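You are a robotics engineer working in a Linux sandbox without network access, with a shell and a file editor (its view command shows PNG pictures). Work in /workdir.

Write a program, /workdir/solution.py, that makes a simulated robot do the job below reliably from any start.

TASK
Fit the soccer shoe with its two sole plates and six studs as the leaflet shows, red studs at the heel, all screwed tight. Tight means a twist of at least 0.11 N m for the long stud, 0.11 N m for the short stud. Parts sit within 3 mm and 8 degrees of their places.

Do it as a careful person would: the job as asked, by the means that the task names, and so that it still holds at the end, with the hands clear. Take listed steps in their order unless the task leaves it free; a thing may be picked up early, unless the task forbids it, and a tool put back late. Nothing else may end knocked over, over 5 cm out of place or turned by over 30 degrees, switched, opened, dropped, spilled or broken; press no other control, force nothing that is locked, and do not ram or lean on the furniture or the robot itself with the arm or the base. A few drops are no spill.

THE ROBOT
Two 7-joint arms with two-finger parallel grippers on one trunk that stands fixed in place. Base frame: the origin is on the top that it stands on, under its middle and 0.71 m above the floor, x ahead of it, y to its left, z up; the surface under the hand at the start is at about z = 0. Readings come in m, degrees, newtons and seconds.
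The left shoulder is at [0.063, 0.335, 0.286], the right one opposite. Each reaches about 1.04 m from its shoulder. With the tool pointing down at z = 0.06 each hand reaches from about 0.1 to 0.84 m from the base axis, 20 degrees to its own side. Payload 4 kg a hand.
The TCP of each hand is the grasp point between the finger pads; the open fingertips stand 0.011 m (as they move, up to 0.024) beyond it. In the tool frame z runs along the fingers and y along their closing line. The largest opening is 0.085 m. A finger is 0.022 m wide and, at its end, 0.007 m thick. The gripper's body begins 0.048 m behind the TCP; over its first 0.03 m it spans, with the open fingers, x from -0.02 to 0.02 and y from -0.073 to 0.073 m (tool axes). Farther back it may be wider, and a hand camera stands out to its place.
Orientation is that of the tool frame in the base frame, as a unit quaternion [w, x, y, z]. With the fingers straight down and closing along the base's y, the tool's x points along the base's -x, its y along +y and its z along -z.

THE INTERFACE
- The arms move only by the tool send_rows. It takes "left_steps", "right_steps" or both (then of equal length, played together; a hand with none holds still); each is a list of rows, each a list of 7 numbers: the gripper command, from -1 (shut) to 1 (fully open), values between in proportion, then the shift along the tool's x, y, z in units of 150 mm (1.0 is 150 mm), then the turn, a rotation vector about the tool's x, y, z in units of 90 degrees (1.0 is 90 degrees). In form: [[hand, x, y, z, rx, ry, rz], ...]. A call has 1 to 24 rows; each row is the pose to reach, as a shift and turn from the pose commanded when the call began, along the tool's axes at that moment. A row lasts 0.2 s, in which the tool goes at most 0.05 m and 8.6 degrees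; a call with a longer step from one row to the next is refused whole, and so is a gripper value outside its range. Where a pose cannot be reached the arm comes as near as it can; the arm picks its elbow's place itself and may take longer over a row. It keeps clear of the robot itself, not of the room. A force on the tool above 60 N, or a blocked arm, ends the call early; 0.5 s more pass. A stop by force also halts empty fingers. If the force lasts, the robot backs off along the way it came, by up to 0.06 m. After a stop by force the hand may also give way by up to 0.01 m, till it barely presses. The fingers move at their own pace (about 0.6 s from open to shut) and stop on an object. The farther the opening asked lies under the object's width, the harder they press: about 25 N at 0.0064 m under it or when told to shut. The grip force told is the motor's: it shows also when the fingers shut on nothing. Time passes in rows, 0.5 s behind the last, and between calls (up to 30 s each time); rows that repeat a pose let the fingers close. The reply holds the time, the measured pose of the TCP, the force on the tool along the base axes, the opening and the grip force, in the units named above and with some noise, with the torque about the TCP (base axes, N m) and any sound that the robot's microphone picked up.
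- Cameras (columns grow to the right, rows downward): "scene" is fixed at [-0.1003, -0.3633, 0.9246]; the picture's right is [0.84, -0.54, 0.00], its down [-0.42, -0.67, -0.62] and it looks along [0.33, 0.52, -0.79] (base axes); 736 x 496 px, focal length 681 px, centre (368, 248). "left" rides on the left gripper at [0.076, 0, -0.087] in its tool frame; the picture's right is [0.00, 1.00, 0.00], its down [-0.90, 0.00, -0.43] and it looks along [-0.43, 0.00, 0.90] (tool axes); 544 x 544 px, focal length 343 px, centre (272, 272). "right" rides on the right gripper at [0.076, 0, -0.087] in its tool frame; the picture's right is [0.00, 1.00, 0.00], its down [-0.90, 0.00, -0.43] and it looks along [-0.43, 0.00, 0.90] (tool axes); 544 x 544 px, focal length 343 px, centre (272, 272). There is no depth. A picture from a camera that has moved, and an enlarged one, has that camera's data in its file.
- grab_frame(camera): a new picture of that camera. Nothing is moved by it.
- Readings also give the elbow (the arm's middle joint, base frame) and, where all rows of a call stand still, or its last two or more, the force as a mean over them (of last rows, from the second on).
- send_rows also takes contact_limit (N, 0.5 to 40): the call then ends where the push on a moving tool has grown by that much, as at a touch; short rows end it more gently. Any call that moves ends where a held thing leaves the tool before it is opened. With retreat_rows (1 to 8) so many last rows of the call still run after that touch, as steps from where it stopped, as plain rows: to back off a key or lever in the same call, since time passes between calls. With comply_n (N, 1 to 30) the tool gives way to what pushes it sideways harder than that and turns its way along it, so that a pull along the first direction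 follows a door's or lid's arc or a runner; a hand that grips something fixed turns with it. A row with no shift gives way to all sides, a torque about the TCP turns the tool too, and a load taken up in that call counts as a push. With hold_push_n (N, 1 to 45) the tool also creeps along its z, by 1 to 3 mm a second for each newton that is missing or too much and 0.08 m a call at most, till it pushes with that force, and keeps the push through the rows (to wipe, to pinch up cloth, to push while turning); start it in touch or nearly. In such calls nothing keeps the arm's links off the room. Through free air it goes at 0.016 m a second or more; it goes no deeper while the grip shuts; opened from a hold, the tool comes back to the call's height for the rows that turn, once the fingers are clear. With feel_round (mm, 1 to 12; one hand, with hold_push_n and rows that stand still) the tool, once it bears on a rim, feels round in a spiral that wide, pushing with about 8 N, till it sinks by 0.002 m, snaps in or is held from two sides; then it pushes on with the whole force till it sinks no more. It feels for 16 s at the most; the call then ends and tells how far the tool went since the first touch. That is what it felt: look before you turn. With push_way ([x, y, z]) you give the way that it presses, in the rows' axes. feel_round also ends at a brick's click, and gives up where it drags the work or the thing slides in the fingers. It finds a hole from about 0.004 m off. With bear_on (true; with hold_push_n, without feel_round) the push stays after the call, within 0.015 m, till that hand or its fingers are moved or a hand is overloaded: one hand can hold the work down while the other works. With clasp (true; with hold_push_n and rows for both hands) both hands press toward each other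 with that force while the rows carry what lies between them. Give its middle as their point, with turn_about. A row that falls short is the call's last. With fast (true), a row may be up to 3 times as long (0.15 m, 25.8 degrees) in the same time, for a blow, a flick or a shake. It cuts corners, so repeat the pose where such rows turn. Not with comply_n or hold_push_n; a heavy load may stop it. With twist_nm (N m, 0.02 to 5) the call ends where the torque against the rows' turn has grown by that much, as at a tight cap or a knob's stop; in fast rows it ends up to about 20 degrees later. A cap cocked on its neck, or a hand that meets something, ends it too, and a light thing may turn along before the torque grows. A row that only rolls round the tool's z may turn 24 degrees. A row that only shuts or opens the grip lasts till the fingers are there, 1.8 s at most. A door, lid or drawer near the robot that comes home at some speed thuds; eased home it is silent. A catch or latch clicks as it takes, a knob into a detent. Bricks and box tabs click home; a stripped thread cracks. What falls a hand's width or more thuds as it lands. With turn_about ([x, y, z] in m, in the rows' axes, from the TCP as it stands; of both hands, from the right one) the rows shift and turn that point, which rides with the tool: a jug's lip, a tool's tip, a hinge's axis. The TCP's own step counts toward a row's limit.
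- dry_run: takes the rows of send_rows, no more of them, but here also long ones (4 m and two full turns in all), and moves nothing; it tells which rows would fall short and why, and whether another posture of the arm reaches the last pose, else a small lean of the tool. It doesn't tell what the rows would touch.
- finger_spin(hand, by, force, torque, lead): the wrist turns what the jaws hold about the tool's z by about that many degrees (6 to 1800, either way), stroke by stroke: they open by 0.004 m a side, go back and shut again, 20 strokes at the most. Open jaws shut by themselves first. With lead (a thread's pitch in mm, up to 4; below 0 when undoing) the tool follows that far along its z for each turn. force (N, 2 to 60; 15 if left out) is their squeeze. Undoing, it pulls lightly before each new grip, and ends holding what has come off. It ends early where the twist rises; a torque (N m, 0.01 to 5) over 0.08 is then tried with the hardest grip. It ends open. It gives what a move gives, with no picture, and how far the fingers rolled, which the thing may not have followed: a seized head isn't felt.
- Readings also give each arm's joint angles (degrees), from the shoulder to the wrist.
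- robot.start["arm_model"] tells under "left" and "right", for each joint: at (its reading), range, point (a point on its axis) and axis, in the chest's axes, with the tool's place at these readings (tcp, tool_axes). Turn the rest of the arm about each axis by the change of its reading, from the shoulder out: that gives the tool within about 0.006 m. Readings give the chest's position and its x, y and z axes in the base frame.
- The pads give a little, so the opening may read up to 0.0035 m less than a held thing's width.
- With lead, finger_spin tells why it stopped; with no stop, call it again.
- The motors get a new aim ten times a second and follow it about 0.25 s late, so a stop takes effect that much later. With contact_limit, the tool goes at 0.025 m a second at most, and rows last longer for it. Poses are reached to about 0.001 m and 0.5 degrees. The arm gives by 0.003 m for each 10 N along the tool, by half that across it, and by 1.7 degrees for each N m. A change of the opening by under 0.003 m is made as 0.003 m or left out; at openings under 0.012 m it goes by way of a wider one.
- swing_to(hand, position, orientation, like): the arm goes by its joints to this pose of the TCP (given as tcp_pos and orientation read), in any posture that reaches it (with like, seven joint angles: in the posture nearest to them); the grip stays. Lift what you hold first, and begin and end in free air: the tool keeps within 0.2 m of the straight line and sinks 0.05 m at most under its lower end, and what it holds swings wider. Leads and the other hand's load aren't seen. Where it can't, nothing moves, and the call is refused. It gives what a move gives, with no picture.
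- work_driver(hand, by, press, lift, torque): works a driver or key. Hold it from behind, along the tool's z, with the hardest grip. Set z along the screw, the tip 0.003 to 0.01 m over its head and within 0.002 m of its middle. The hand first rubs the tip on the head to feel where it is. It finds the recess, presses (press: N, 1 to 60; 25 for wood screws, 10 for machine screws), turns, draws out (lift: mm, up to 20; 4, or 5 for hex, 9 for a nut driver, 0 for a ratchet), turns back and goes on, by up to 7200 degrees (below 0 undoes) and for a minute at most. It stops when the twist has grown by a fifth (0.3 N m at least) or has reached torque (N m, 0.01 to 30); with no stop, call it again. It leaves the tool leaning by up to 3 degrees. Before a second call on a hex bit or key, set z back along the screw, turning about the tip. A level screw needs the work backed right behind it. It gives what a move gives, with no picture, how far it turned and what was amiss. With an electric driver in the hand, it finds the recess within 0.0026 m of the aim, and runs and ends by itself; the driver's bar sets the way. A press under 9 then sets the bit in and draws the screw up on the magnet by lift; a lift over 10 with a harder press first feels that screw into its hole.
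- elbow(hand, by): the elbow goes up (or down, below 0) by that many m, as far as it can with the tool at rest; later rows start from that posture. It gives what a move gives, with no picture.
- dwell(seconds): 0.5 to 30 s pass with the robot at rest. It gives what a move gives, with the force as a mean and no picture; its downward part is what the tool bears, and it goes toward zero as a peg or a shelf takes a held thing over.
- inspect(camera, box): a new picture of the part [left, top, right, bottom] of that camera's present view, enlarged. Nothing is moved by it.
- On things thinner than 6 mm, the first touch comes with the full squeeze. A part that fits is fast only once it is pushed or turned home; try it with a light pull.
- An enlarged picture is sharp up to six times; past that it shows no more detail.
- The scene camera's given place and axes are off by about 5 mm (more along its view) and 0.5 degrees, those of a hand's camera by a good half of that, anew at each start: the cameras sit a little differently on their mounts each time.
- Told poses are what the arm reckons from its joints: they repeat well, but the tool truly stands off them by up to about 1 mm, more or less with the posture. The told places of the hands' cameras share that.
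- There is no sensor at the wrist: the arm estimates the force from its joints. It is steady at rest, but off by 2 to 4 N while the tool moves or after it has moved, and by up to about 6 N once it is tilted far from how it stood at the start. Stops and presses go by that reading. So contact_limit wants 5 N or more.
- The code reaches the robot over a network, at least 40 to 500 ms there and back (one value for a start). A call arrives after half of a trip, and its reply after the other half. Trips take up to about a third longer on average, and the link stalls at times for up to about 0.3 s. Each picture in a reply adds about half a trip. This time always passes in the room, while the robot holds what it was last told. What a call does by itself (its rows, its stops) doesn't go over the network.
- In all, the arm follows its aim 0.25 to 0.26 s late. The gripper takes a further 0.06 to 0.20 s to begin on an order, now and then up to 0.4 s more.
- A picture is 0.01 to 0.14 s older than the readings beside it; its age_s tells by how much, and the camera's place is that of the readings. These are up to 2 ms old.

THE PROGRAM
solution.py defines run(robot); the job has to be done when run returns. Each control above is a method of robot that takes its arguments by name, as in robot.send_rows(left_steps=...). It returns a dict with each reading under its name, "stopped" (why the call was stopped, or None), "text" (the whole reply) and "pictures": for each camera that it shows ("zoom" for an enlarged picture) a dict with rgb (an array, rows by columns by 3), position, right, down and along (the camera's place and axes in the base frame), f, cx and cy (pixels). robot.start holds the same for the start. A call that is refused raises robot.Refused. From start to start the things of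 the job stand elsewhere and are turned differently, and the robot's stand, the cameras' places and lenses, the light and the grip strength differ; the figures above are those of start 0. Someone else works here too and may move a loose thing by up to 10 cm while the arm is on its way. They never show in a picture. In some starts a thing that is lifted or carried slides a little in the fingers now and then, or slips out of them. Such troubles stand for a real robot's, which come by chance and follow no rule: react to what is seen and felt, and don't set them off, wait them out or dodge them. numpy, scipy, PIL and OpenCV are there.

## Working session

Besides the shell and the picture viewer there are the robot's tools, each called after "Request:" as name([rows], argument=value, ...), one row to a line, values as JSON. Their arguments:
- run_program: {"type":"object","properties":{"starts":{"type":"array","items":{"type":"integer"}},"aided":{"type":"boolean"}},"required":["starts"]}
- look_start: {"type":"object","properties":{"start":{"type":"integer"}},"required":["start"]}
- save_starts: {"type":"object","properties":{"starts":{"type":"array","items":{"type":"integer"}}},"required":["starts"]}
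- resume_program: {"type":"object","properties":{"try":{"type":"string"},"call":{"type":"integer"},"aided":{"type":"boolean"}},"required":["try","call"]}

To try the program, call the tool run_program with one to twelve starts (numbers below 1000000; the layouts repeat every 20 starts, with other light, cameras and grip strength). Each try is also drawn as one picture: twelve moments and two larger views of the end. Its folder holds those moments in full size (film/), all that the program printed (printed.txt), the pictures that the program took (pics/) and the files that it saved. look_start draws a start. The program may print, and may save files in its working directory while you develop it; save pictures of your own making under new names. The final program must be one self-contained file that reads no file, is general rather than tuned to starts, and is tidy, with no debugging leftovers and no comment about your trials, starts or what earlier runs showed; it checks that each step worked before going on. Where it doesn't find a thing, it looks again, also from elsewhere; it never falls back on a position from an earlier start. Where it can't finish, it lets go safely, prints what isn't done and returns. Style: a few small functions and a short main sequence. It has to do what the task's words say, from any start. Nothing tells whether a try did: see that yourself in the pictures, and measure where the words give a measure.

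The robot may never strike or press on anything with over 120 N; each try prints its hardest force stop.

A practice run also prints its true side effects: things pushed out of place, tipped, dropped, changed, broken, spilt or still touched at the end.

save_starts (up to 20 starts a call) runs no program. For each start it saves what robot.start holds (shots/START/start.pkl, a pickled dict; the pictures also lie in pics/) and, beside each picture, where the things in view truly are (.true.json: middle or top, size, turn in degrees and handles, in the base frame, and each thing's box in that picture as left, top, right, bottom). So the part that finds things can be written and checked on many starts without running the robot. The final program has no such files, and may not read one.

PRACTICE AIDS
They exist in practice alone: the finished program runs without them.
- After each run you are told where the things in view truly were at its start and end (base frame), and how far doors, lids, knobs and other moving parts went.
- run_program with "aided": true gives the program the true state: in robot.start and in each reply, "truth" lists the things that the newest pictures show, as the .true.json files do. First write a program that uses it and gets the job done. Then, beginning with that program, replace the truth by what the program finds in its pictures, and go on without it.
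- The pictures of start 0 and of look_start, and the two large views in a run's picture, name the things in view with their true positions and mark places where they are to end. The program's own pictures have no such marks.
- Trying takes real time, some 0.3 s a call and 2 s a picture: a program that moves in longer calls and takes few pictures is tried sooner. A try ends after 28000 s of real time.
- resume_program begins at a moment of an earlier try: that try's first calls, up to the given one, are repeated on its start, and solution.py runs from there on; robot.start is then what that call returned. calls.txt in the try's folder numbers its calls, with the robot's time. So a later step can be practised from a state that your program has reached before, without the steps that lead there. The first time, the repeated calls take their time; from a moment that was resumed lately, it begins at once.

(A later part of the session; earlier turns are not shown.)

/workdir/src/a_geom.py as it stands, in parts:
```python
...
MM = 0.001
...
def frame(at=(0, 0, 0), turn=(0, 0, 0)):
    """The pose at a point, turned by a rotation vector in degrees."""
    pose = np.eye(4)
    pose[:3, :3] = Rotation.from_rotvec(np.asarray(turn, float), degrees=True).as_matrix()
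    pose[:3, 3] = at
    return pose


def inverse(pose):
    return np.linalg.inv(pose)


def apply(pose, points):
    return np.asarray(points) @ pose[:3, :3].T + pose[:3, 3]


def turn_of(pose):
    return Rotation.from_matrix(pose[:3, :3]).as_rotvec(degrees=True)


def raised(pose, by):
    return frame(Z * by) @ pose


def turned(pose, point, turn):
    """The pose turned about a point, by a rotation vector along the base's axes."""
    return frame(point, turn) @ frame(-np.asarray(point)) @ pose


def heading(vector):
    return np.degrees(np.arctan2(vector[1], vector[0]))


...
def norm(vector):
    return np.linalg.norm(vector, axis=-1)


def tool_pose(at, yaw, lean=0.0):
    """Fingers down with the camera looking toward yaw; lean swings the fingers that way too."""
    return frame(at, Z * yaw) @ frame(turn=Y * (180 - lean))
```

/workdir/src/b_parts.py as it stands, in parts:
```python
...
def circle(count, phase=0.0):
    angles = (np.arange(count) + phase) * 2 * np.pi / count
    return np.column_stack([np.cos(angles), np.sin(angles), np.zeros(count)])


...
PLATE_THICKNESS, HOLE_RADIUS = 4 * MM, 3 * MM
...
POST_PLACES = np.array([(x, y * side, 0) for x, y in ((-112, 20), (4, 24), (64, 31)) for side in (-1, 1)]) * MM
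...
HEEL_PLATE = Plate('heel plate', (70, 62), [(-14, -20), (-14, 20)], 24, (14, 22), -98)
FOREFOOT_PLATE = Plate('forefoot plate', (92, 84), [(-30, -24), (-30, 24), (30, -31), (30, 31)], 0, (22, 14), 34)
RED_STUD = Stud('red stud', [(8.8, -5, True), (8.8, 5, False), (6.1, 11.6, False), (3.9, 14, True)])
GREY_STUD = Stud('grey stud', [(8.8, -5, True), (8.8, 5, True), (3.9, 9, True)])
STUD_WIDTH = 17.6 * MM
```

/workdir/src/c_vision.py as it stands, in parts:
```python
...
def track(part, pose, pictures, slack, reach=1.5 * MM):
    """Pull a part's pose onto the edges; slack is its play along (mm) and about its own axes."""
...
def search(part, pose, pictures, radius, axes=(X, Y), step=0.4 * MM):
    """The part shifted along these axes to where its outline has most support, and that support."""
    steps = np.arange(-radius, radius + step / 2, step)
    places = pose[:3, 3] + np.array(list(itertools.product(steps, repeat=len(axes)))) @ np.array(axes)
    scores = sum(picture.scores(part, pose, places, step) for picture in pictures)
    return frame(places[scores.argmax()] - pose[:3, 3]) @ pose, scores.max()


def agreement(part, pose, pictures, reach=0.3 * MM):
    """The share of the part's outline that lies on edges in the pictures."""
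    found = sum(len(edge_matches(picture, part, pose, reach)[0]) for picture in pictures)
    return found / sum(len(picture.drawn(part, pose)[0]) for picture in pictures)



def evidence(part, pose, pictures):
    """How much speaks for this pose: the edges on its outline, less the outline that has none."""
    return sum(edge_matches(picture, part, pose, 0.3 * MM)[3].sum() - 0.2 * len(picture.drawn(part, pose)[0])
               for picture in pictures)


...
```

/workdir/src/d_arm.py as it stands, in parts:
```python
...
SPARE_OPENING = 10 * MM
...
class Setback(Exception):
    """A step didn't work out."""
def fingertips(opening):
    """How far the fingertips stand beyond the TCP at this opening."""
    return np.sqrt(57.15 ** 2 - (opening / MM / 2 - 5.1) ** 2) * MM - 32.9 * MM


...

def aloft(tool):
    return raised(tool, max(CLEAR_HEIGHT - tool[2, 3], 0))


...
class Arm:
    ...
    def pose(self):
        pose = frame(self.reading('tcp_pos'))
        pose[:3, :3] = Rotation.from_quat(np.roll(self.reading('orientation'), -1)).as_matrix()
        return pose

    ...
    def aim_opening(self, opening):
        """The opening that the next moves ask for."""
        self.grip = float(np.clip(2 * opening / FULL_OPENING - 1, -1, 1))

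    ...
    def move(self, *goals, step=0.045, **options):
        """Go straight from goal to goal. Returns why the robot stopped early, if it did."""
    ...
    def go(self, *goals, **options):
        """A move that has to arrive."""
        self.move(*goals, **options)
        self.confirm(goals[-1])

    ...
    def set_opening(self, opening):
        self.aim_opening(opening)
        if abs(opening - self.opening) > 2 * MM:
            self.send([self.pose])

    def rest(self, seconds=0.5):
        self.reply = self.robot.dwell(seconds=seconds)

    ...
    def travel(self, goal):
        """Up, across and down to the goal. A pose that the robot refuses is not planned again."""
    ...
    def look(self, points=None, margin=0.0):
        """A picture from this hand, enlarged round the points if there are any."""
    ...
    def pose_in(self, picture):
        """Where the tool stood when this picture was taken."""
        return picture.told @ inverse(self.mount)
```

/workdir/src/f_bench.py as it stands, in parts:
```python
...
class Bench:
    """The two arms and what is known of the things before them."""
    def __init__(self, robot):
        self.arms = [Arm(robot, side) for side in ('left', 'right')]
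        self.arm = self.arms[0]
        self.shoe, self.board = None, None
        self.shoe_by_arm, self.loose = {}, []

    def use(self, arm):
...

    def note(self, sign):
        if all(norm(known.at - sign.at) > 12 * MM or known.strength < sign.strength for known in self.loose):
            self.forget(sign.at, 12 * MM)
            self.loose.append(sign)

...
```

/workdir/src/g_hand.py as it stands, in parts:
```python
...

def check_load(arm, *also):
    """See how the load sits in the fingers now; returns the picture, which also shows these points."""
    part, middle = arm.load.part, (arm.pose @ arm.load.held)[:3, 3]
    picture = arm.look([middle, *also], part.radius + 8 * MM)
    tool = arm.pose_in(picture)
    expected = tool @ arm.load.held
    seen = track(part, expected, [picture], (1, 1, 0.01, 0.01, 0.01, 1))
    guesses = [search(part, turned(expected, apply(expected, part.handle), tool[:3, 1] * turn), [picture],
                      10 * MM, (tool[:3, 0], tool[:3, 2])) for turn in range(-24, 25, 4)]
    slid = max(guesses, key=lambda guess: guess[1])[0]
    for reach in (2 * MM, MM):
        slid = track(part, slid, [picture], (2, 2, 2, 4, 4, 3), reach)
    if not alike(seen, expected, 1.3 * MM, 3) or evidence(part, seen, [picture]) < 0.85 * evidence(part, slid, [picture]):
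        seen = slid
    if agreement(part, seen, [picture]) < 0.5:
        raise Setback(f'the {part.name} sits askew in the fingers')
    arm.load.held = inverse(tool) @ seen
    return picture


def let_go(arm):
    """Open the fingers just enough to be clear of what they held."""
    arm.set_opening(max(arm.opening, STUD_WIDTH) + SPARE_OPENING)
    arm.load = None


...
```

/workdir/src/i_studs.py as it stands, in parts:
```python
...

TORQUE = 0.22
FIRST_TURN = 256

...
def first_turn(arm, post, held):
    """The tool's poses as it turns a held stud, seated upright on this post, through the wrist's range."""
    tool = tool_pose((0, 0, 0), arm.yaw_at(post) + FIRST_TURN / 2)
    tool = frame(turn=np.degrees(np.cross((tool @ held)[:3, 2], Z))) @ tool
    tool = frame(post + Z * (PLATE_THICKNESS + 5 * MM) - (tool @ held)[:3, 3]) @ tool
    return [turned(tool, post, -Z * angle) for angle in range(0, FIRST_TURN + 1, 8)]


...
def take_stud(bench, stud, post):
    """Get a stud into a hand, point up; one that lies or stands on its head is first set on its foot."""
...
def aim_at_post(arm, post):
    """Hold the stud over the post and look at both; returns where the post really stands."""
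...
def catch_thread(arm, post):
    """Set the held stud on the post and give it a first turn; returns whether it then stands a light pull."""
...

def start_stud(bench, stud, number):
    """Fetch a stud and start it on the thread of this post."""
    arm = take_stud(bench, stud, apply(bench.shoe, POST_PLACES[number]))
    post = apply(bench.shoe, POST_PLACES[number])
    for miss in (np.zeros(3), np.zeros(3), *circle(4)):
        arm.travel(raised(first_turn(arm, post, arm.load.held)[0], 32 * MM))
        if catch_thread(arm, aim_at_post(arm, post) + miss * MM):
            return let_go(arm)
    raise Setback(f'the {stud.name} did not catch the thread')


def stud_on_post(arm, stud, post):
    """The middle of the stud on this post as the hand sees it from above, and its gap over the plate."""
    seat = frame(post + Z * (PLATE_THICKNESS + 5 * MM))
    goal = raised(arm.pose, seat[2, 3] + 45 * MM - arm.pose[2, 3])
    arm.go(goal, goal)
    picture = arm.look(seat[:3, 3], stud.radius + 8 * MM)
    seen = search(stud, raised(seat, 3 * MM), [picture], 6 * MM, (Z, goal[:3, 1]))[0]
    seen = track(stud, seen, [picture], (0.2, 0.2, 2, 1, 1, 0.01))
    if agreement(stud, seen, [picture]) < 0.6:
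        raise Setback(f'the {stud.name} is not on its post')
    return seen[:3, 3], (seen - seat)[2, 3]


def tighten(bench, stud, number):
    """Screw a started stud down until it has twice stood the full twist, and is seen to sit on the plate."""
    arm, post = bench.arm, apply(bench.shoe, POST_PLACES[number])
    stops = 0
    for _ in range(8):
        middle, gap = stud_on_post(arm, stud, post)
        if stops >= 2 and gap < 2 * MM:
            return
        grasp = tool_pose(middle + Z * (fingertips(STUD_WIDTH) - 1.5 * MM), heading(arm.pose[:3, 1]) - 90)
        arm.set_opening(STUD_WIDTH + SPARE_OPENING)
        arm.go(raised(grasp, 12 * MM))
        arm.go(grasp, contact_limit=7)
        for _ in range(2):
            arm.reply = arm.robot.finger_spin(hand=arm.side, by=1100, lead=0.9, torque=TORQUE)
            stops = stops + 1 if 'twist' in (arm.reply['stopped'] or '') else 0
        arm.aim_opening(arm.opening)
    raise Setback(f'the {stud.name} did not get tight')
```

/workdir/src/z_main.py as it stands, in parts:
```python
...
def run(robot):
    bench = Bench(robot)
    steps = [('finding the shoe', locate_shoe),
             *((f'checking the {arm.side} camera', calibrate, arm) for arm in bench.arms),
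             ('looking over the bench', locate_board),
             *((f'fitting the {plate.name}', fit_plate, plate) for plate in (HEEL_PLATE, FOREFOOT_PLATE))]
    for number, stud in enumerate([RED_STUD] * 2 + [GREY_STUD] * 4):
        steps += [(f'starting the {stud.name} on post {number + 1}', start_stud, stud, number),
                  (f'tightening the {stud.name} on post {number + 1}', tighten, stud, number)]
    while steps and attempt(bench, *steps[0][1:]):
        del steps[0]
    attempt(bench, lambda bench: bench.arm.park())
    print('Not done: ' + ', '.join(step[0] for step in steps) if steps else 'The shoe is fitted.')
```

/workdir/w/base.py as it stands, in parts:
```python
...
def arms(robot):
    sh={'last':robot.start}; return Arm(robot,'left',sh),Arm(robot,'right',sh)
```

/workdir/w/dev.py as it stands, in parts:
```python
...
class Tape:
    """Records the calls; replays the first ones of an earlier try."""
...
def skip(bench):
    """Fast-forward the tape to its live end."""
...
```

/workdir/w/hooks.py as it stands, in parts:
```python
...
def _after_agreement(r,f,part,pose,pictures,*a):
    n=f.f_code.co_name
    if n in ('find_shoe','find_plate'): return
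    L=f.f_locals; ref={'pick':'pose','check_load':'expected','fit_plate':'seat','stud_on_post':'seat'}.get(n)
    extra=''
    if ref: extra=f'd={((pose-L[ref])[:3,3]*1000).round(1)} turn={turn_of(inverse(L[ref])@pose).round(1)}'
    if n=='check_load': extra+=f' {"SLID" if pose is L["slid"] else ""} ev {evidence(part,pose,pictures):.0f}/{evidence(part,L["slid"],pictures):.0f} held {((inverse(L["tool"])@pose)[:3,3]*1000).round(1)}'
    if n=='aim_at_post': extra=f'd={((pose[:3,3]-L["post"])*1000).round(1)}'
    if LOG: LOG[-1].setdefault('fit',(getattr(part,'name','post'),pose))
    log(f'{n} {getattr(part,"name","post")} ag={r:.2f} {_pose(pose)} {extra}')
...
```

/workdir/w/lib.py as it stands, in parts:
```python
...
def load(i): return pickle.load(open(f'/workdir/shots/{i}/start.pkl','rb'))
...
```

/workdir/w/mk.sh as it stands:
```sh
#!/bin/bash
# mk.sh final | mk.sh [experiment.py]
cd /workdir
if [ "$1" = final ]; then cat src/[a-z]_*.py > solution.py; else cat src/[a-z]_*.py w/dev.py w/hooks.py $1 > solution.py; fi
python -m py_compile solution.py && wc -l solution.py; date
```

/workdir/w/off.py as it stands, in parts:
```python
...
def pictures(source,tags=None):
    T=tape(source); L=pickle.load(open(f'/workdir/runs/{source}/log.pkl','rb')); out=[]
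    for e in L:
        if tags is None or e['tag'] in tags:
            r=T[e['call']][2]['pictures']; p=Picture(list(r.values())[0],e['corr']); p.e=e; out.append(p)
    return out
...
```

Request:
resume_program(try="016_start0", call=186, aided=true)

```text
start 0: the program ran to its end; ended at 654 s after 31 calls; force stops 0; side effects: none; picture: runs/017_start0/film.png
truly, at the start (base frame, m): heel plate middle [0.353, 0.33, 0.013], turned -14.0 degrees; clamped soccer shoe middle [0.342, 0.1, 0.086], turned -90.0 degrees; forefoot plate middle [0.305, -0.126, 0.013], turned -81.0 degrees; long stud middle [0.194, 0.204, 0.016], turned -115.0 degrees; long stud middle [0.125, -0.017, 0.01], turned 16.0 degrees; short stud middle [0.241, 0.239, 0.013], turned 10.0 degrees; short stud middle [0.179, 0.133, 0.013], turned -53.0 degrees; short stud middle [0.161, 0.063, 0.007], turned 4.0 degrees; short stud middle [0.221, -0.083, 0.013], turned -177.0 degrees; front short carton flap middle [0.525, -0.171, 0.145], turned to -0.0 degrees (shut 0.0, open 160.0); stud leaflet middle [0.561, 0.347, 0.264], turned -89.0 degrees; left long carton flap middle [0.678, -0.097, 0.15], turned to 0.0 degrees (shut 0.0, open 160.0); cream work board middle [0.302, 0.1, 0.003], turned -90.0 degrees; packing tape middle [0.681, -0.163, 0.147], its own corners [[0.457, -0.138, 0.106], [0.461, -0.21, 0.106], [0.905, -0.189, 0.106], [0.901, -0.117, 0.106]], 90% lying open; Tempo Run packing slip middle [0.693, -0.163, 0.126], its own corners [[0.556, -0.274, 0.126], [0.835, -0.267, 0.127], [0.83, -0.051, 0.127], [0.551, -0.059, 0.126]], 100% lying open; right long carton flap middle [0.684, -0.23, 0.15], turned to 0.0 degrees (shut 0.0, open 160.0)
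truly, at the end (base frame, m): heel plate middle [0.342, 0.199, 0.163], turned -90.0 degrees; clamped soccer shoe middle [0.342, 0.1, 0.086], turned -90.0 degrees; forefoot plate middle [0.342, 0.066, 0.163], turned -90.0 degrees; long stud middle [0.322, 0.212, 0.169], turned -27.0 degrees; long stud middle [0.058, -0.086, 0.01], turned 29.0 degrees; short stud middle [0.241, 0.239, 0.013], turned 10.0 degrees; short stud middle [0.179, 0.133, 0.013], turned -53.0 degrees; short stud middle [0.161, 0.063, 0.007], turned 4.0 degrees; short stud middle [0.221, -0.083, 0.013], turned -177.0 degrees; cream work board middle [0.302, 0.1, 0.003], turned -90.0 degrees; stud leaflet middle [0.561, 0.347, 0.264], turned -89.0 degrees; shoe box lid middle [0.627, 0.337, 0.125], turned to -0.0 degrees (shut 0.0, open 165.0); shoe box middle [0.627, 0.352, 0.064], turned -87.0 degrees; red t-shirt middle [0.224, 0.779, 0.04], its own corners (two of the hem, then the upper outer ends) [[0.305, 0.734, 0.006], [0.137, 0.709, 0.016], [0.16, 0.766, 0.005], [0.26, 0.779, 0.005]], the middle of its top edge [0.137, 0.839, 0.01], 19% lying open; front short carton flap middle [0.525, -0.171, 0.145], turned to -0.0 degrees (shut 0.0, open 160.0)
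truly, parts that move: front short carton flap turns from 0 (shut) to 160 (open) degrees: -0 at the start, -0 to -0 on the way, -0 at the end; left long carton flap turns from 0 (shut) to 160 (open) degrees: 0 at the start, 0 to 0 on the way, 0 at the end; right long carton flap turns from 0 (shut) to 160 (open) degrees: 0 at the start, 0 to 0 on the way, 0 at the end; shoe box lid turns from 0 (shut) to 165 (open) degrees: -0 at the start, -0 to -0 on the way, -0 at the end
1.0 [0.322, 0.212, 0.172] [-0.15  0.02 -0.03]
#190 [448.4] spin [322.2 211.8 184.2] [0.5, 1.6, 0.3] 23.0 2 the twist at the wrist rose to the torque asked for 
    {'by': 800, 'lead': 0.1, 'torque': 0.04} 46.0 [0.322, 0.212, 0.172] [-0.23  0.11 -0.11]
#192 [466.7] spin [323.  212.2 184.4] [0.1, 1.6, 0.9] 120.0 2 None 
    {'by': 120, 'lead': 0.1, 'torque': 0.06} -62.0 [0.322, 0.212, 0.172] [-0.23 -0.13 -0.23]
#194 [483.3] spin [322.6 211.3 184.7] [-0.2, 2.1, 1.1] 120.0 2 None 
    {'by': 120, 'lead': 0.1, 'torque': 0.079} 174.0 [0.322, 0.212, 0.171] [-0.31 -0.01 -0.02]
#196 [500.2] spin [322.8 211.  184.6] [-0.2, 1.7, 2.4] 120.0 2 None 
    {'by': 120, 'lead': 0.1, 'torque': 0.09} 59.0 [0.322, 0.212, 0.171] [-0.3   0.05 -0.17]
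#198 [516.7] spin [322.1 212.  184.4] [0.1, 0.9, 1.7] 120.0 2 None 
    {'by': 120, 'lead': 0.1, 'torque': 0.11} -62.0 [0.322, 0.212, 0.171] [-0.13 -0.03 -0.06]
#200 [533.2] spin [322.  212.1 184.4] [1.1, 2.0, 1.1] 120.0 2 None 
    {'by': 120, 'lead': 0.1, 'torque': 0.13} 178.0 [0.322, 0.212, 0.171] [-0.3   0.15 -0.11]
#202 [549.8] spin [322.  212.  184.5] [-1.3, 1.4, 0.9] 120.0 2 None 
    {'by': 120, 'lead': 0.1, 'torque': 0.15} 59.0 [0.322, 0.212, 0.17] [-0.26 -0.18 -0.08]
#204 [566.6] spin [321.8 212.2 184.5] [-0.6, 1.9, 0.8] 120.0 2 None 
    {'by': 120, 'lead': 0.1, 'torque': 0.17} -62.0 [0.322, 0.212, 0.17] [-0.35 -0.14  0.13]
#206 [583.2] spin [322.3 211.3 184.8] [-0.6, 2.2, 1.1] 120.0 2 None 
    {'by': 120, 'lead': 0.1, 'torque': 0.19} 178.0 [0.322, 0.212, 0.17] [-0.34 -0.02 -0.04]
#208 [589.3] spin [322.3 211.4 184.7] [-1.2, 2.3, 1.4] -20.0 1 None 
    {'by': -20, 'lead': -0.1, 'torque': 0.06} -161.0 [0.322, 0.212, 0.17] [-0.42 -0.16 -0.16]
#210 [597.7] spin [322.3 212.2 184.8] [-0.1, 1.0, 1.2] -90.0 2 None 
    {'by': -90, 'lead': -0.1, 'torque': 0.3} -70.0 [0.322, 0.212, 0.17] [-0.14  0.15 -0.11]
#212 [628.3] spin [321.8 211.9 184.7] [-0.3, 0.9, 1.5] 326.0 4 the twist at the wrist rose to the torque asked for 
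    {'by': 400, 'lead': 0.1, 'torque': 0.16} -26.0 [0.322, 0.212, 0.169] [-0.07 -0.06 -0.03]
#214 [640.3] spin [321.9 211.9 184.6] [0.0, 1.0, 1.2] 2.0 2 the twist at the wrist rose to the torque asked for 
    {'by': 120, 'lead': 0.1, 'torque': 0.16} -27.0 [0.322, 0.212, 0.169] [-0.07  0.04 -0.08]
#216 [653.6] spin [321.9 212.  184.6] [-0.6, 1.1, 1.8] 1.0 2 the twist at the wrist rose to the torque asked for 
    {'by': 120, 'lead': 0.1, 'torque': 0.16, 'force': 60} -27.0 [0.322, 0.212, 0.169] [-0.15 -0.03 -0.09]
```

```bash
cd /workdir && tail -3 runs/017_start0/calls.txt; head -3 runs/017_start0/printed.txt; cat > w/e5.py <<'EOF'
def run(robot):
    tp=Tape(robot,'016_start0',186); bench=Bench(tp); skip(bench); arm=bench.arms[1]
    post=np.array([0.3221,0.2122,0.1556])
    def show(tag):
        r=tp.inspect(camera='right',box=[200,200,340,340])
        t=min([t for t in r['truth'] if t['name'].endswith(' stud')],key=lambda t:norm(t['centre']-post))
        print('   ',tag.get('torque'),'yaw',t['yaw'],arm.opening)
        return t['yaw']
    def spin(**k):
        arm.reply=tp.finger_spin(hand='right',**k); arm.aim_opening(arm.opening); return show(k)
    arm.aim_opening(arm.opening)
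    arm.move(frame(post+Z*(0.006+0.0241)-arm.pose[:3,3])@arm.pose)
    for ask in (0.16,0.16,0.11):
        for _ in range(4):
            y=spin(by=1800,lead=0.1,torque=ask)
            if arm.reply['stopped']: break
        for t in (0.085,0.11,0.13,0.15,0.17,0.2,0.25): 
            y2=spin(by=-15,lead=-0.1,torque=t)
            if not arm.reply['stopped'] or abs(y2-y)>4: break
        print('== asked',ask,'came loose at',t,y,y2)
        arm.set_opening(0.028)
EOF
w/mk.sh w/e5.py
```

```text
215 640.8 s inspect
216 653.6 s finger_spin
217 653.9 s inspect
#188 [434.8] spin [322.4 211.8 184.4] [-0.4, 1.0, 0.1] 717.0 6 the twist at the wrist rose to the torque asked for 
    {'by': 1500, 'lead': 0.1, 'torque': 0.04, 'force': 15} 71.0 [0.322, 0.212, 0.172] [-0.15  0.02 -0.03]
#190 [448.4] spin [322.2 211.8 184.2] [0.5, 1.6, 0.3] 23.0 2 the twist at the wrist rose to the torque asked for 
1392 solution.py
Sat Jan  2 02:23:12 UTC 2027
```

Request:
resume_program(try="016_start0", call=186, aided=true)

```text
start 0: the program ran to its end; ended at 678 s after 32 calls; force stops 0; side effects: none; picture: runs/018_start0/film.png
truly, at the start (base frame, m): heel plate middle [0.353, 0.33, 0.013], turned -14.0 degrees; clamped soccer shoe middle [0.342, 0.1, 0.086], turned -90.0 degrees; forefoot plate middle [0.305, -0.126, 0.013], turned -81.0 degrees; long stud middle [0.194, 0.204, 0.016], turned -115.0 degrees; long stud middle [0.125, -0.017, 0.01], turned 16.0 degrees; short stud middle [0.241, 0.239, 0.013], turned 10.0 degrees; short stud middle [0.179, 0.133, 0.013], turned -53.0 degrees; short stud middle [0.161, 0.063, 0.007], turned 4.0 degrees; short stud middle [0.221, -0.083, 0.013], turned -177.0 degrees; front short carton flap middle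 [0.525, -0.171, 0.145], turned to -0.0 degrees (shut 0.0, open 160.0); stud leaflet middle [0.561, 0.347, 0.264], turned -89.0 degrees; left long carton flap middle [0.678, -0.097, 0.15], turned to 0.0 degrees (shut 0.0, open 160.0); cream work board middle [0.302, 0.1, 0.003], turned -90.0 degrees; packing tape middle [0.681, -0.163, 0.147], its own corners [[0.457, -0.138, 0.106], [0.461, -0.21, 0.106], [0.905, -0.189, 0.106], [0.901, -0.117, 0.106]], 90% lying open; Tempo Run packing slip middle [0.693, -0.163, 0.126], its own corners [[0.556, -0.274, 0.126], [0.835, -0.267, 0.127], [0.83, -0.051, 0.127], [0.551, -0.059, 0.126]], 100% lying open; right long carton flap middle [0.684, -0.23, 0.15], turned to 0.0 degrees (shut 0.0, open 160.0)
truly, at the end (base frame, m): heel plate middle [0.342, 0.198, 0.163], turned -90.0 degrees; clamped soccer shoe middle [0.342, 0.1, 0.086], turned -90.0 degrees; forefoot plate middle [0.342, 0.066, 0.163], turned -90.0 degrees; long stud middle [0.322, 0.212, 0.169], turned -2.0 degrees; long stud middle [0.058, -0.086, 0.01], turned 29.0 degrees; short stud middle [0.241, 0.239, 0.013], turned 10.0 degrees; short stud middle [0.179, 0.133, 0.013], turned -53.0 degrees; short stud middle [0.161, 0.063, 0.007], turned 4.0 degrees; short stud middle [0.221, -0.083, 0.013], turned -177.0 degrees; cream work board middle [0.302, 0.1, 0.003], turned -90.0 degrees; stud leaflet middle [0.561, 0.347, 0.264], turned -89.0 degrees; shoe box lid middle [0.627, 0.337, 0.125], turned to -0.0 degrees (shut 0.0, open 165.0); shoe box middle [0.627, 0.352, 0.064], turned -87.0 degrees; red t-shirt middle [0.224, 0.779, 0.04], its own corners (two of the hem, then the upper outer ends) [[0.305, 0.734, 0.006], [0.137, 0.709, 0.016], [0.16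, 0.766, 0.005], [0.26, 0.779, 0.005]], the middle of its top edge [0.137, 0.839, 0.01], 19% lying open; front short carton flap middle [0.525, -0.171, 0.145], turned to -0.0 degrees (shut 0.0, open 160.0)
truly, parts that move: front short carton flap turns from 0 (shut) to 160 (open) degrees: -0 at the start, -0 to -0 on the way, -0 at the end; left long carton flap turns from 0 (shut) to 160 (open) degrees: 0 at the start, 0 to 0 on the way, 0 at the end; right long carton flap turns from 0 (shut) to 160 (open) degrees: 0 at the start, 0 to 0 on the way, 0 at the end; shoe box lid turns from 0 (shut) to 165 (open) degrees: -0 at the start, -0 to -0 on the way, -0 at the end
#188 [426.9] spin [322.1 211.8 184.1] [0.4, 1.0, 1.8] 714.0 6 None 
    0.16 yaw 55.0 0.0259
#190 [488.7] spin [322.  212.1 184.1] [0.2, 1.5, 1.1] 770.0 5 None 
    0.16 yaw 4.0 0.0259
#192 [537.1] spin [322.1 212.1 184.2] [-0.9, 0.6, 0.1] 373.0 5 the twist at the wrist rose to the torque asked for 
    0.16 yaw -25.0 0.0259
#194 [549.4] spin [322.  212.1 184.2] [-0.4, 0.9, 0.4] 0.0 2 the twist at the wrist rose to the torque asked for 
    0.085 yaw -23.0 0.0259
#196 [561.4] spin [322.  212.  184.1] [-0.9, 1.9, 0.6] -2.0 2 the twist at the wrist rose to the torque asked for 
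    0.11 yaw -21.0 0.0259
#198 [574.3] spin [321.9 211.9 184.1] [0.0, 2.0, 0.5] -1.0 2 the twist at the wrist rose to the torque asked for 
    0.13 yaw -19.0 0.0259
== asked 0.16 came loose at 0.13 -25.0 -19.0
#201 [587.6] spin [321.8 211.8 184.2] [-0.2, 1.5, 1.0] 2.0 2 the twist at the wrist rose to the torque asked for 
    0.16 yaw -25.0 0.0259
#203 [599.8] spin [321.8 211.8 184.2] [0.1, 1.9, 0.9] -1.0 2 the twist at the wrist rose to the torque asked for 
    0.085 yaw -23.0 0.0259
#205 [612.1] spin [321.6 211.6 184.1] [0.1, 2.0, 1.1] -1.0 2 the twist at the wrist rose to the torque asked for 
    0.11 yaw -22.0 0.0259
#207 [624.5] spin [321.6 211.3 184.1] [-0.5, 2.7, 0.9] -1.0 2 the twist at the wrist rose to the torque asked for 
    0.13 yaw -19.0 0.0259
== asked 0.16 came loose at 0.13 -25.0 -19.0
#210 [638.0] spin [321.5 211.2 184.1] [-0.8, 1.5, 1.5] 2.0 2 the twist at the wrist rose to the torque asked for 
    0.11 yaw -22.0 0.0259
#212 [650.3] spin [321.4 211.2 184.1] [-1.0, 0.9, 1.1] -1.0 2 the twist at the wrist rose to the torque asked for 
    0.085 yaw -20.0 0.0259
#214 [662.6] spin [321.4 211.1 184.1] [-0.3, 1.3, -0.1] 0.0 2 the twist at the wrist rose to the torque asked for 
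    0.11 yaw -18.0 0.0259
#216 [676.2] spin [321.6 210.9 184.1] [-0.6, 2.2, 1.2] -15.0 2 None 
    0.13 yaw -2.0 0.0259
== asked 0.11 came loose at 0.13 -22.0 -2.0
```

```bash
cd /workdir; cut -c1-120 runs/018_start0/printed.txt
```

```text
#188 [426.9] spin [322.1 211.8 184.1] [0.4, 1.0, 1.8] 714.0 6 None 
    0.16 yaw 55.0 0.0259
#190 [488.7] spin [322.  212.1 184.1] [0.2, 1.5, 1.1] 770.0 5 None 
    0.16 yaw 4.0 0.0259
#192 [537.1] spin [322.1 212.1 184.2] [-0.9, 0.6, 0.1] 373.0 5 the twist at the wrist rose to the torque asked for 
    0.16 yaw -25.0 0.0259
#194 [549.4] spin [322.  212.1 184.2] [-0.4, 0.9, 0.4] 0.0 2 the twist at the wrist rose to the torque asked for 
    0.085 yaw -23.0 0.0259
#196 [561.4] spin [322.  212.  184.1] [-0.9, 1.9, 0.6] -2.0 2 the twist at the wrist rose to the torque asked for 
    0.11 yaw -21.0 0.0259
#198 [574.3] spin [321.9 211.9 184.1] [0.0, 2.0, 0.5] -1.0 2 the twist at the wrist rose to the torque asked for 
    0.13 yaw -19.0 0.0259
== asked 0.16 came loose at 0.13 -25.0 -19.0
#201 [587.6] spin [321.8 211.8 184.2] [-0.2, 1.5, 1.0] 2.0 2 the twist at the wrist rose to the torque asked for 
    0.16 yaw -25.0 0.0259
#203 [599.8] spin [321.8 211.8 184.2] [0.1, 1.9, 0.9] -1.0 2 the twist at the wrist rose to the torque asked for 
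    0.085 yaw -23.0 0.0259
#205 [612.1] spin [321.6 211.6 184.1] [0.1, 2.0, 1.1] -1.0 2 the twist at the wrist rose to the torque asked for 
    0.11 yaw -22.0 0.0259
#207 [624.5] spin [321.6 211.3 184.1] [-0.5, 2.7, 0.9] -1.0 2 the twist at the wrist rose to the torque asked for 
    0.13 yaw -19.0 0.0259
== asked 0.16 came loose at 0.13 -25.0 -19.0
#210 [638.0] spin [321.5 211.2 184.1] [-0.8, 1.5, 1.5] 2.0 2 the twist at the wrist rose to the torque asked for 
    0.11 yaw -22.0 0.0259
#212 [650.3] spin [321.4 211.2 184.1] [-1.0, 0.9, 1.1] -1.0 2 the twist at the wrist rose to the torque asked for 
    0.085 yaw -20.0 0.0259
#214 [662.6] spin [321.4 211.1 184.1] [-0.3, 1.3, -0.1] 0.0 2 the twist at the wrist rose to the torque asked for 
    0.11 yaw -18.0 0.0259
#216 [676.2] spin [321.6 210.9 184.1] [-0.6, 2.2, 1.2] -15.0 2 None 
    0.13 yaw -2.0 0.0259
== asked 0.11 came loose at 0.13 -22.0 -2.0
```

```bash
cd /workdir && cat > w/sub.py <<'EOF'
def sub(p,*pairs):
    p='/workdir/src/'+p; s=open(p).read()
    for a,b in pairs:
        assert s.count(a)==1,(p,a,s.count(a)); s=s.replace(a,b)
    open(p,'w').write(s)
def between(p,a,b,new):
    p='/workdir/src/'+p; s=open(p).read()
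    i=s.index(a); j=s.index(b,i+1) if b else len(s)
    open(p,'w').write(s[:i]+new+s[j:])
EOF
cd w && python - <<'EOF'
from sub import *
between('g_hand.py','def check_load','def let_go','''def slid_pose(part, expected, tool, picture):
    """The best fit for a held part that may have slid and turned between the pads."""
    handle = apply(expected, part.handle)
    sight = (handle - picture.eye) / norm(handle - picture.eye)
    guesses = [search(part, frame(sight * depth * MM) @ turned(expected, handle, tool[:3, 1] * turn), [picture],
                      10 * MM, [np.cross(sight, tool[:3, 1])]) for depth in (0, -4, 4) for turn in range(-28, 29, 4)]
    pose = max(guesses, key=lambda guess: guess[1])[0]
    for reach in (1.5 * MM, 0.8 * MM):
        pose = track(part, pose, [picture], (2, 2, 2, 4, 4, 3), reach)
    return pose


def check_load(arm, *also):
    """See how the load sits in the fingers now; returns the picture, which also shows these points."""
    part, middle = arm.load.part, (arm.pose @ arm.load.held)[:3, 3]
    picture = arm.look([middle, *also], part.radius + 8 * MM)
    tool = arm.pose_in(picture)
    expected = tool @ arm.load.held
    seen = track(part, expected, [picture], (1, 1, 0.01, 0.01, 0.01, 1))
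    slid = slid_pose(part, expected, tool, picture)
    share = 0.85 if abs((seen - expected)[:3, 3] @ tool[:3, 0]) < MM else 1.03
    if evidence(part, seen, [picture]) < share * evidence(part, slid, [picture]):
        seen = slid
    if agreement(part, seen, [picture]) < 0.5:
        raise Setback(f'the {part.name} sits askew in the fingers')
    arm.load.held = inverse(tool) @ seen
    return picture


''')
sub('i_studs.py',('TORQUE = 0.22\n',''))
between('i_studs.py','def start_stud',None,'''def start_stud(bench, stud, number):
    """Fetch a stud and start it on the thread of this post."""
    arm = take_stud(bench, stud, bench.post(number))
    for miss in (np.zeros(3), np.zeros(3), *circle(4)):
        arm.travel(raised(first_turn(arm, bench.post(number), arm.load.held)[0], 32 * MM))
        bench.shift_shoe(aim_at_post(arm, bench.post(number)) - bench.post(number))
        if catch_thread(arm, bench.post(number) + miss * MM):
            bench.started.add(number)
            return let_go(arm)
    raise Setback(f'the {stud.name} did not catch the thread')


def stud_gap(bench, stud, number):
    """Look at a started stud from above; returns how far it stands off the plate."""
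    arm, seat = bench.arm, frame(bench.post(number) + Z * (PLATE_THICKNESS + 5 * MM))
    arm.go(raised(arm.pose, max(seat[2, 3] + 45 * MM - arm.pose[2, 3], 0)))
    view = tool_pose(seat[:3, 3] + Z * 45 * MM, yaw_of(arm.pose))
    arm.go(view, view)
    picture = arm.look(seat[:3, 3], stud.radius + 14 * MM)
    seen = search(stud, raised(seat, 2 * MM), [picture], 10 * MM)[0]
    for reach in (MM, 0.6 * MM):
        seen = track(stud, seen, [picture], (2, 2, 2, 1, 1, 0.01), reach)
    if agreement(stud, seen, [picture]) < 0.65:
        bench.started.discard(number)
        raise Setback(f'the {stud.name} is not on its post')
    if norm((seen - seat)[:2, 3]) > 1.5 * MM:
        bench.shift_shoe((seen - seat)[:3, 3])
    return (seen - seat)[2, 3]


def tighten(bench, stud, number):
    """Screw a started stud down until it has stood the full twist twice in a row.

    The twist asked for is well over the 0.11 N m of the task; it is eased a little where the pads slip.
    """
    arm, rolled, stops = bench.arm, 0, 0
    grasp = bench.post(number) + Z * (PLATE_THICKNESS + 3 * MM + fingertips(STUD_WIDTH))
    arm.set_opening(STUD_WIDTH + SPARE_OPENING)
    while stops < 2:
        arm.go(tool_pose(grasp, yaw_of(arm.pose)), contact_limit=8)
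        arm.spin(by=max(min(2300 - rolled, 1100), 200), torque=0.17 if rolled < 2700 else 0.14, lead=0.1)
        rolled += arm.reply['fingers rolled']
        stops = stops + 1 if arm.reply['stopped'] else 0
        if rolled > 3800 or (stops and 'twist' not in arm.reply['stopped']):
            raise Setback(f'the {stud.name} did not get tight')
        grasp[:2] = arm.pose[:2, 3]


def fit_stud(bench, stud, number):
    if number not in bench.started:
        start_stud(bench, stud, number)
    stud_gap(bench, stud, number)
    tighten(bench, stud, number)
    if stud_gap(bench, stud, number) > 2.5 * MM:
        raise Setback(f'the {stud.name} does not sit on the plate')

''')
sub('f_bench.py',('''        self.shoe_by_arm, self.loose = {}, []
''','''        self.shoe_by_arm, self.loose, self.started = {}, [], set()
'''),('''    def note(self, sign):''','''    def post(self, number):
        return apply(self.shoe, POST_PLACES[number])

    def shift_shoe(self, by):
        """The shoe stands loose and may creep while it is worked on."""
        self.shoe_by_arm = {arm: frame(by * [1, 1, 0]) @ shoe for arm, shoe in self.shoe_by_arm.items()}
        self.shoe = self.shoe_by_arm[self.arm]

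    def note(self, sign):'''))
sub('d_arm.py',('''    def rest(self''','''    def spin(self, **options):
        self.reply = self.robot.finger_spin(hand=self.side, **options)
        self.aim_opening(self.opening)

    def rest(self'''),('''def aloft(''','''def yaw_of(tool):
    return heading(tool[:3, 1]) - 90


def aloft('''))
sub('z_main.py',('''    for number, stud in enumerate([RED_STUD] * 2 + [GREY_STUD] * 4):
        steps += [(f'starting the {stud.name} on post {number + 1}', start_stud, stud, number),
                  (f'tightening the {stud.name} on post {number + 1}', tighten, stud, number)]
''',''),('''in (HEEL_PLATE, FOREFOOT_PLATE))]''','''in (HEEL_PLATE, FOREFOOT_PLATE)),
             *((f'screwing a {stud.name} on post {number + 1}', fit_stud, stud, number)
               for number, stud in enumerate([RED_STUD] * 2 + [GREY_STUD] * 4))]'''))
EOF
sed -i "s/'stud_on_post':'seat'/'stud_gap':'seat'/" hooks.py
cat > t18.py <<'EOF'
from off import *
import sys
parts={p.name:p for p in (RED_STUD,GREY_STUD,HEEL_PLATE,FOREFOOT_PLATE)}
for src in sys.argv[1:]:
  for p in pictures(src,('check_load','stud_on_post')):
    e=p.e
    if e['tag']=='check_load':
        part=parts[e['load'][0]]; tool=e['pose']; exp=tool@e['load'][1]
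        seen=track(part,exp,[p],(1,1,.01,.01,.01,1)); slid=slid_pose(part,exp,tool,p)
        print(e['call'],part.name,(e['load'][1][:3,3]*1000).round(1),((inverse(tool)@seen)[:3,3]*1000).round(1),((inverse(tool)@slid)[:3,3]*1000).round(1),turn_of(inverse(exp)@slid).round(1),'%.0f %.0f'%(evidence(part,seen,[p]),evidence(part,slid,[p])))
    elif e['call']<432:
        part=parts[e['fit'][0]]; seat=frame([*e['fit'][1][:2,3],0.165])
        seen=search(part,raised(seat,2*MM),[p],10*MM)[0]
        for reach in (MM,.6*MM): seen=track(part,seen,[p],(2,2,2,1,1,.01),reach)
        print('      on post',e['call'],(seen[:3,3]*1000).round(1),round(agreement(part,seen,[p]),2))
EOF
python t18.py 016_start0 > o0.txt & python t18.py 016_start13 > o1.txt; wait; cat o0.txt; grep -v "on post" o1.txt
```

```text
62 heel plate [24.6 -0.  30.1] [25.1  0.9 30.1] [25.2  1.1 28.2] [-5.3 -2.8 -0.4] 55 55
64 heel plate [25.1  0.9 30.1] [25.4  0.5 30.1] [25.5  0.6 29.5] [-0.4  0.2 -0. ] 53 55
66 heel plate [25.1  0.8 30.1] [25.   0.9 30.1] [25.1  0.9 29.7] [-0.7  0.1  0.1] 54 54
95 forefoot plate [-0.   0.  31.1] [ 0.4  0.5 31.1] [ 0.3  0.4 30.6] [ 0.3  0.7 -0. ] 48 57
97 forefoot plate [ 0.4  0.3 31.1] [ 0.5  0.5 31.1] [ 0.6  0.5 30.5] [0.8 0.5 0. ] 42 55
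99 forefoot plate [ 0.5  0.4 31.1] [ 0.5  0.2 31.1] [ 0.5  0.2 30.7] [ 0.7  0.7 -0.2] 49 50
175 red stud [-0.5  0.  21. ] [-0.5  0.4 21. ] [-1.2  0.4 22.1] [ 0.8  0.3 -0. ] 38 38
      on post 184 [321.3 211.7 169.2] 0.96
      on post 190 [321.2 212.1 165.3] 0.99
      on post 196 [322.  211.5 165.3] 0.99
231 red stud [-0.2  0.  21.4] [ 0.5  0.8 21.4] [ 0.8  0.7 21. ] [ 0.4 -0.6  0. ] 32 33
      on post 240 [361.5 212.5 169.5] 0.98
      on post 246 [362.4 213.3 165.9] 1.0
      on post 252 [361.6 213.  165.6] 0.99
      on post 258 [362.9 213.  165.2] 0.95
      on post 264 [361.9 212.6 165.5] 1.0
288 grey stud [ 0.2  0.  20.6] [ 0.3  0.6 20.6] [ 0.4  0.6 20.4] [-0.8  0.1 -0. ] 44 44
      on post 297 [317.6  97.5 169.4] 0.97
      on post 303 [318.6  97.7 165.4] 1.0
      on post 309 [317.4  97.2 165. ] 1.0
334 grey stud [ 0.   0.  20.9] [ 0.6  0.5 20.9] [ 0.3  0.5 21.3] [ 0.1 -0.   0. ] 43 43
      on post 343 [365.7  96.5 169.6] 0.92
      on post 349 [365.7  97.1 165.3] 0.95
      on post 355 [365.9  96.7 165.2] 1.0
379 grey stud [ 0.6  0.  20.7] [-0.4  0.7 20.7] [ 0.8  0.6 18.9] [-0.5  0.4  0. ] 36 33
      on post 388 [309.4  37.  169.6] 0.97
      on post 394 [309.3  37.6 166. ] 0.99
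      on post 400 [309.8  36.8 165.2] 0.99
      on post 406 [309.7  36.6 165.2] 1.0
      on post 412 [309.5  37.1 165.4] 0.99
      on post 418 [309.2  37.  165.1] 0.99
      on post 424 [308.7  37.  165.7] 0.7
      on post 431 [309.6  37.4 165.6] 0.71
62 heel plate [  0.4 -24.   30.3] [  0.6 -23.7  30.4] [  0.4 -23.9  30.8] [-1.4 -0.2  0.3] 52 55
64 heel plate [  0.5 -23.7  30.4] [  0.4 -23.4  30.4] [  0.5 -23.5  30.5] [-1.  -0.4 -0.3] 55 56
66 heel plate [  0.6 -23.7  30.4] [  0.8 -23.8  30.4] [  1.  -23.7  29.9] [-0.2 -1.1  0.2] 55 57
95 forefoot plate [-0.1  0.  30.6] [-0.2 -0.5 30.6] [-0.3 -0.5 30.7] [ 0.3  0.6 -0.1] 51 49
97 forefoot plate [ 0.1 -0.3 30.6] [ 0.1 -0.  30.6] [-0.1 -0.  31. ] [0.7 0.5 0.1] 48 48
99 forefoot plate [ 0.2 -0.3 30.6] [ 0.3 -0.1 30.6] [-0.  -0.2 31.3] [0.4 0.7 0. ] 44 43
128 red stud [-3.6  0.  21.2] [-3.5  0.  21.2] [-4.   0.  21.8] [ 0.5  0.1 -0. ] 39 39
200 red stud [ 0.6  0.  21.4] [ 0.9  0.2 21.4] [ 0.2  0.2 22.5] [-0.3 -0.2 -0. ] 36 35
246 grey stud [-0.3  0.  21.2] [-0.9 -0.1 21.2] [-0.5 -0.1 20.6] [-0.1 -0.2  0. ] 46 46
317 grey stud [ 0.7  0.  21.5] [ 0.7  0.2 21.5] [ 1.3  0.2 20.7] [-1.  0. -0.] 41 41
362 grey stud [-0.1  0.  21.6] [-1.  -0.  21.6] [-0.3  0.  20.7] [ 0.1 -0.2  0.1] 44 43
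407 grey stud [ 0.1  0.  21.2] [ 0.5 -0.4 21.2] [ 0.7 -0.3 20.9] [ 0.3 -0.2  0. ] 36 36
```

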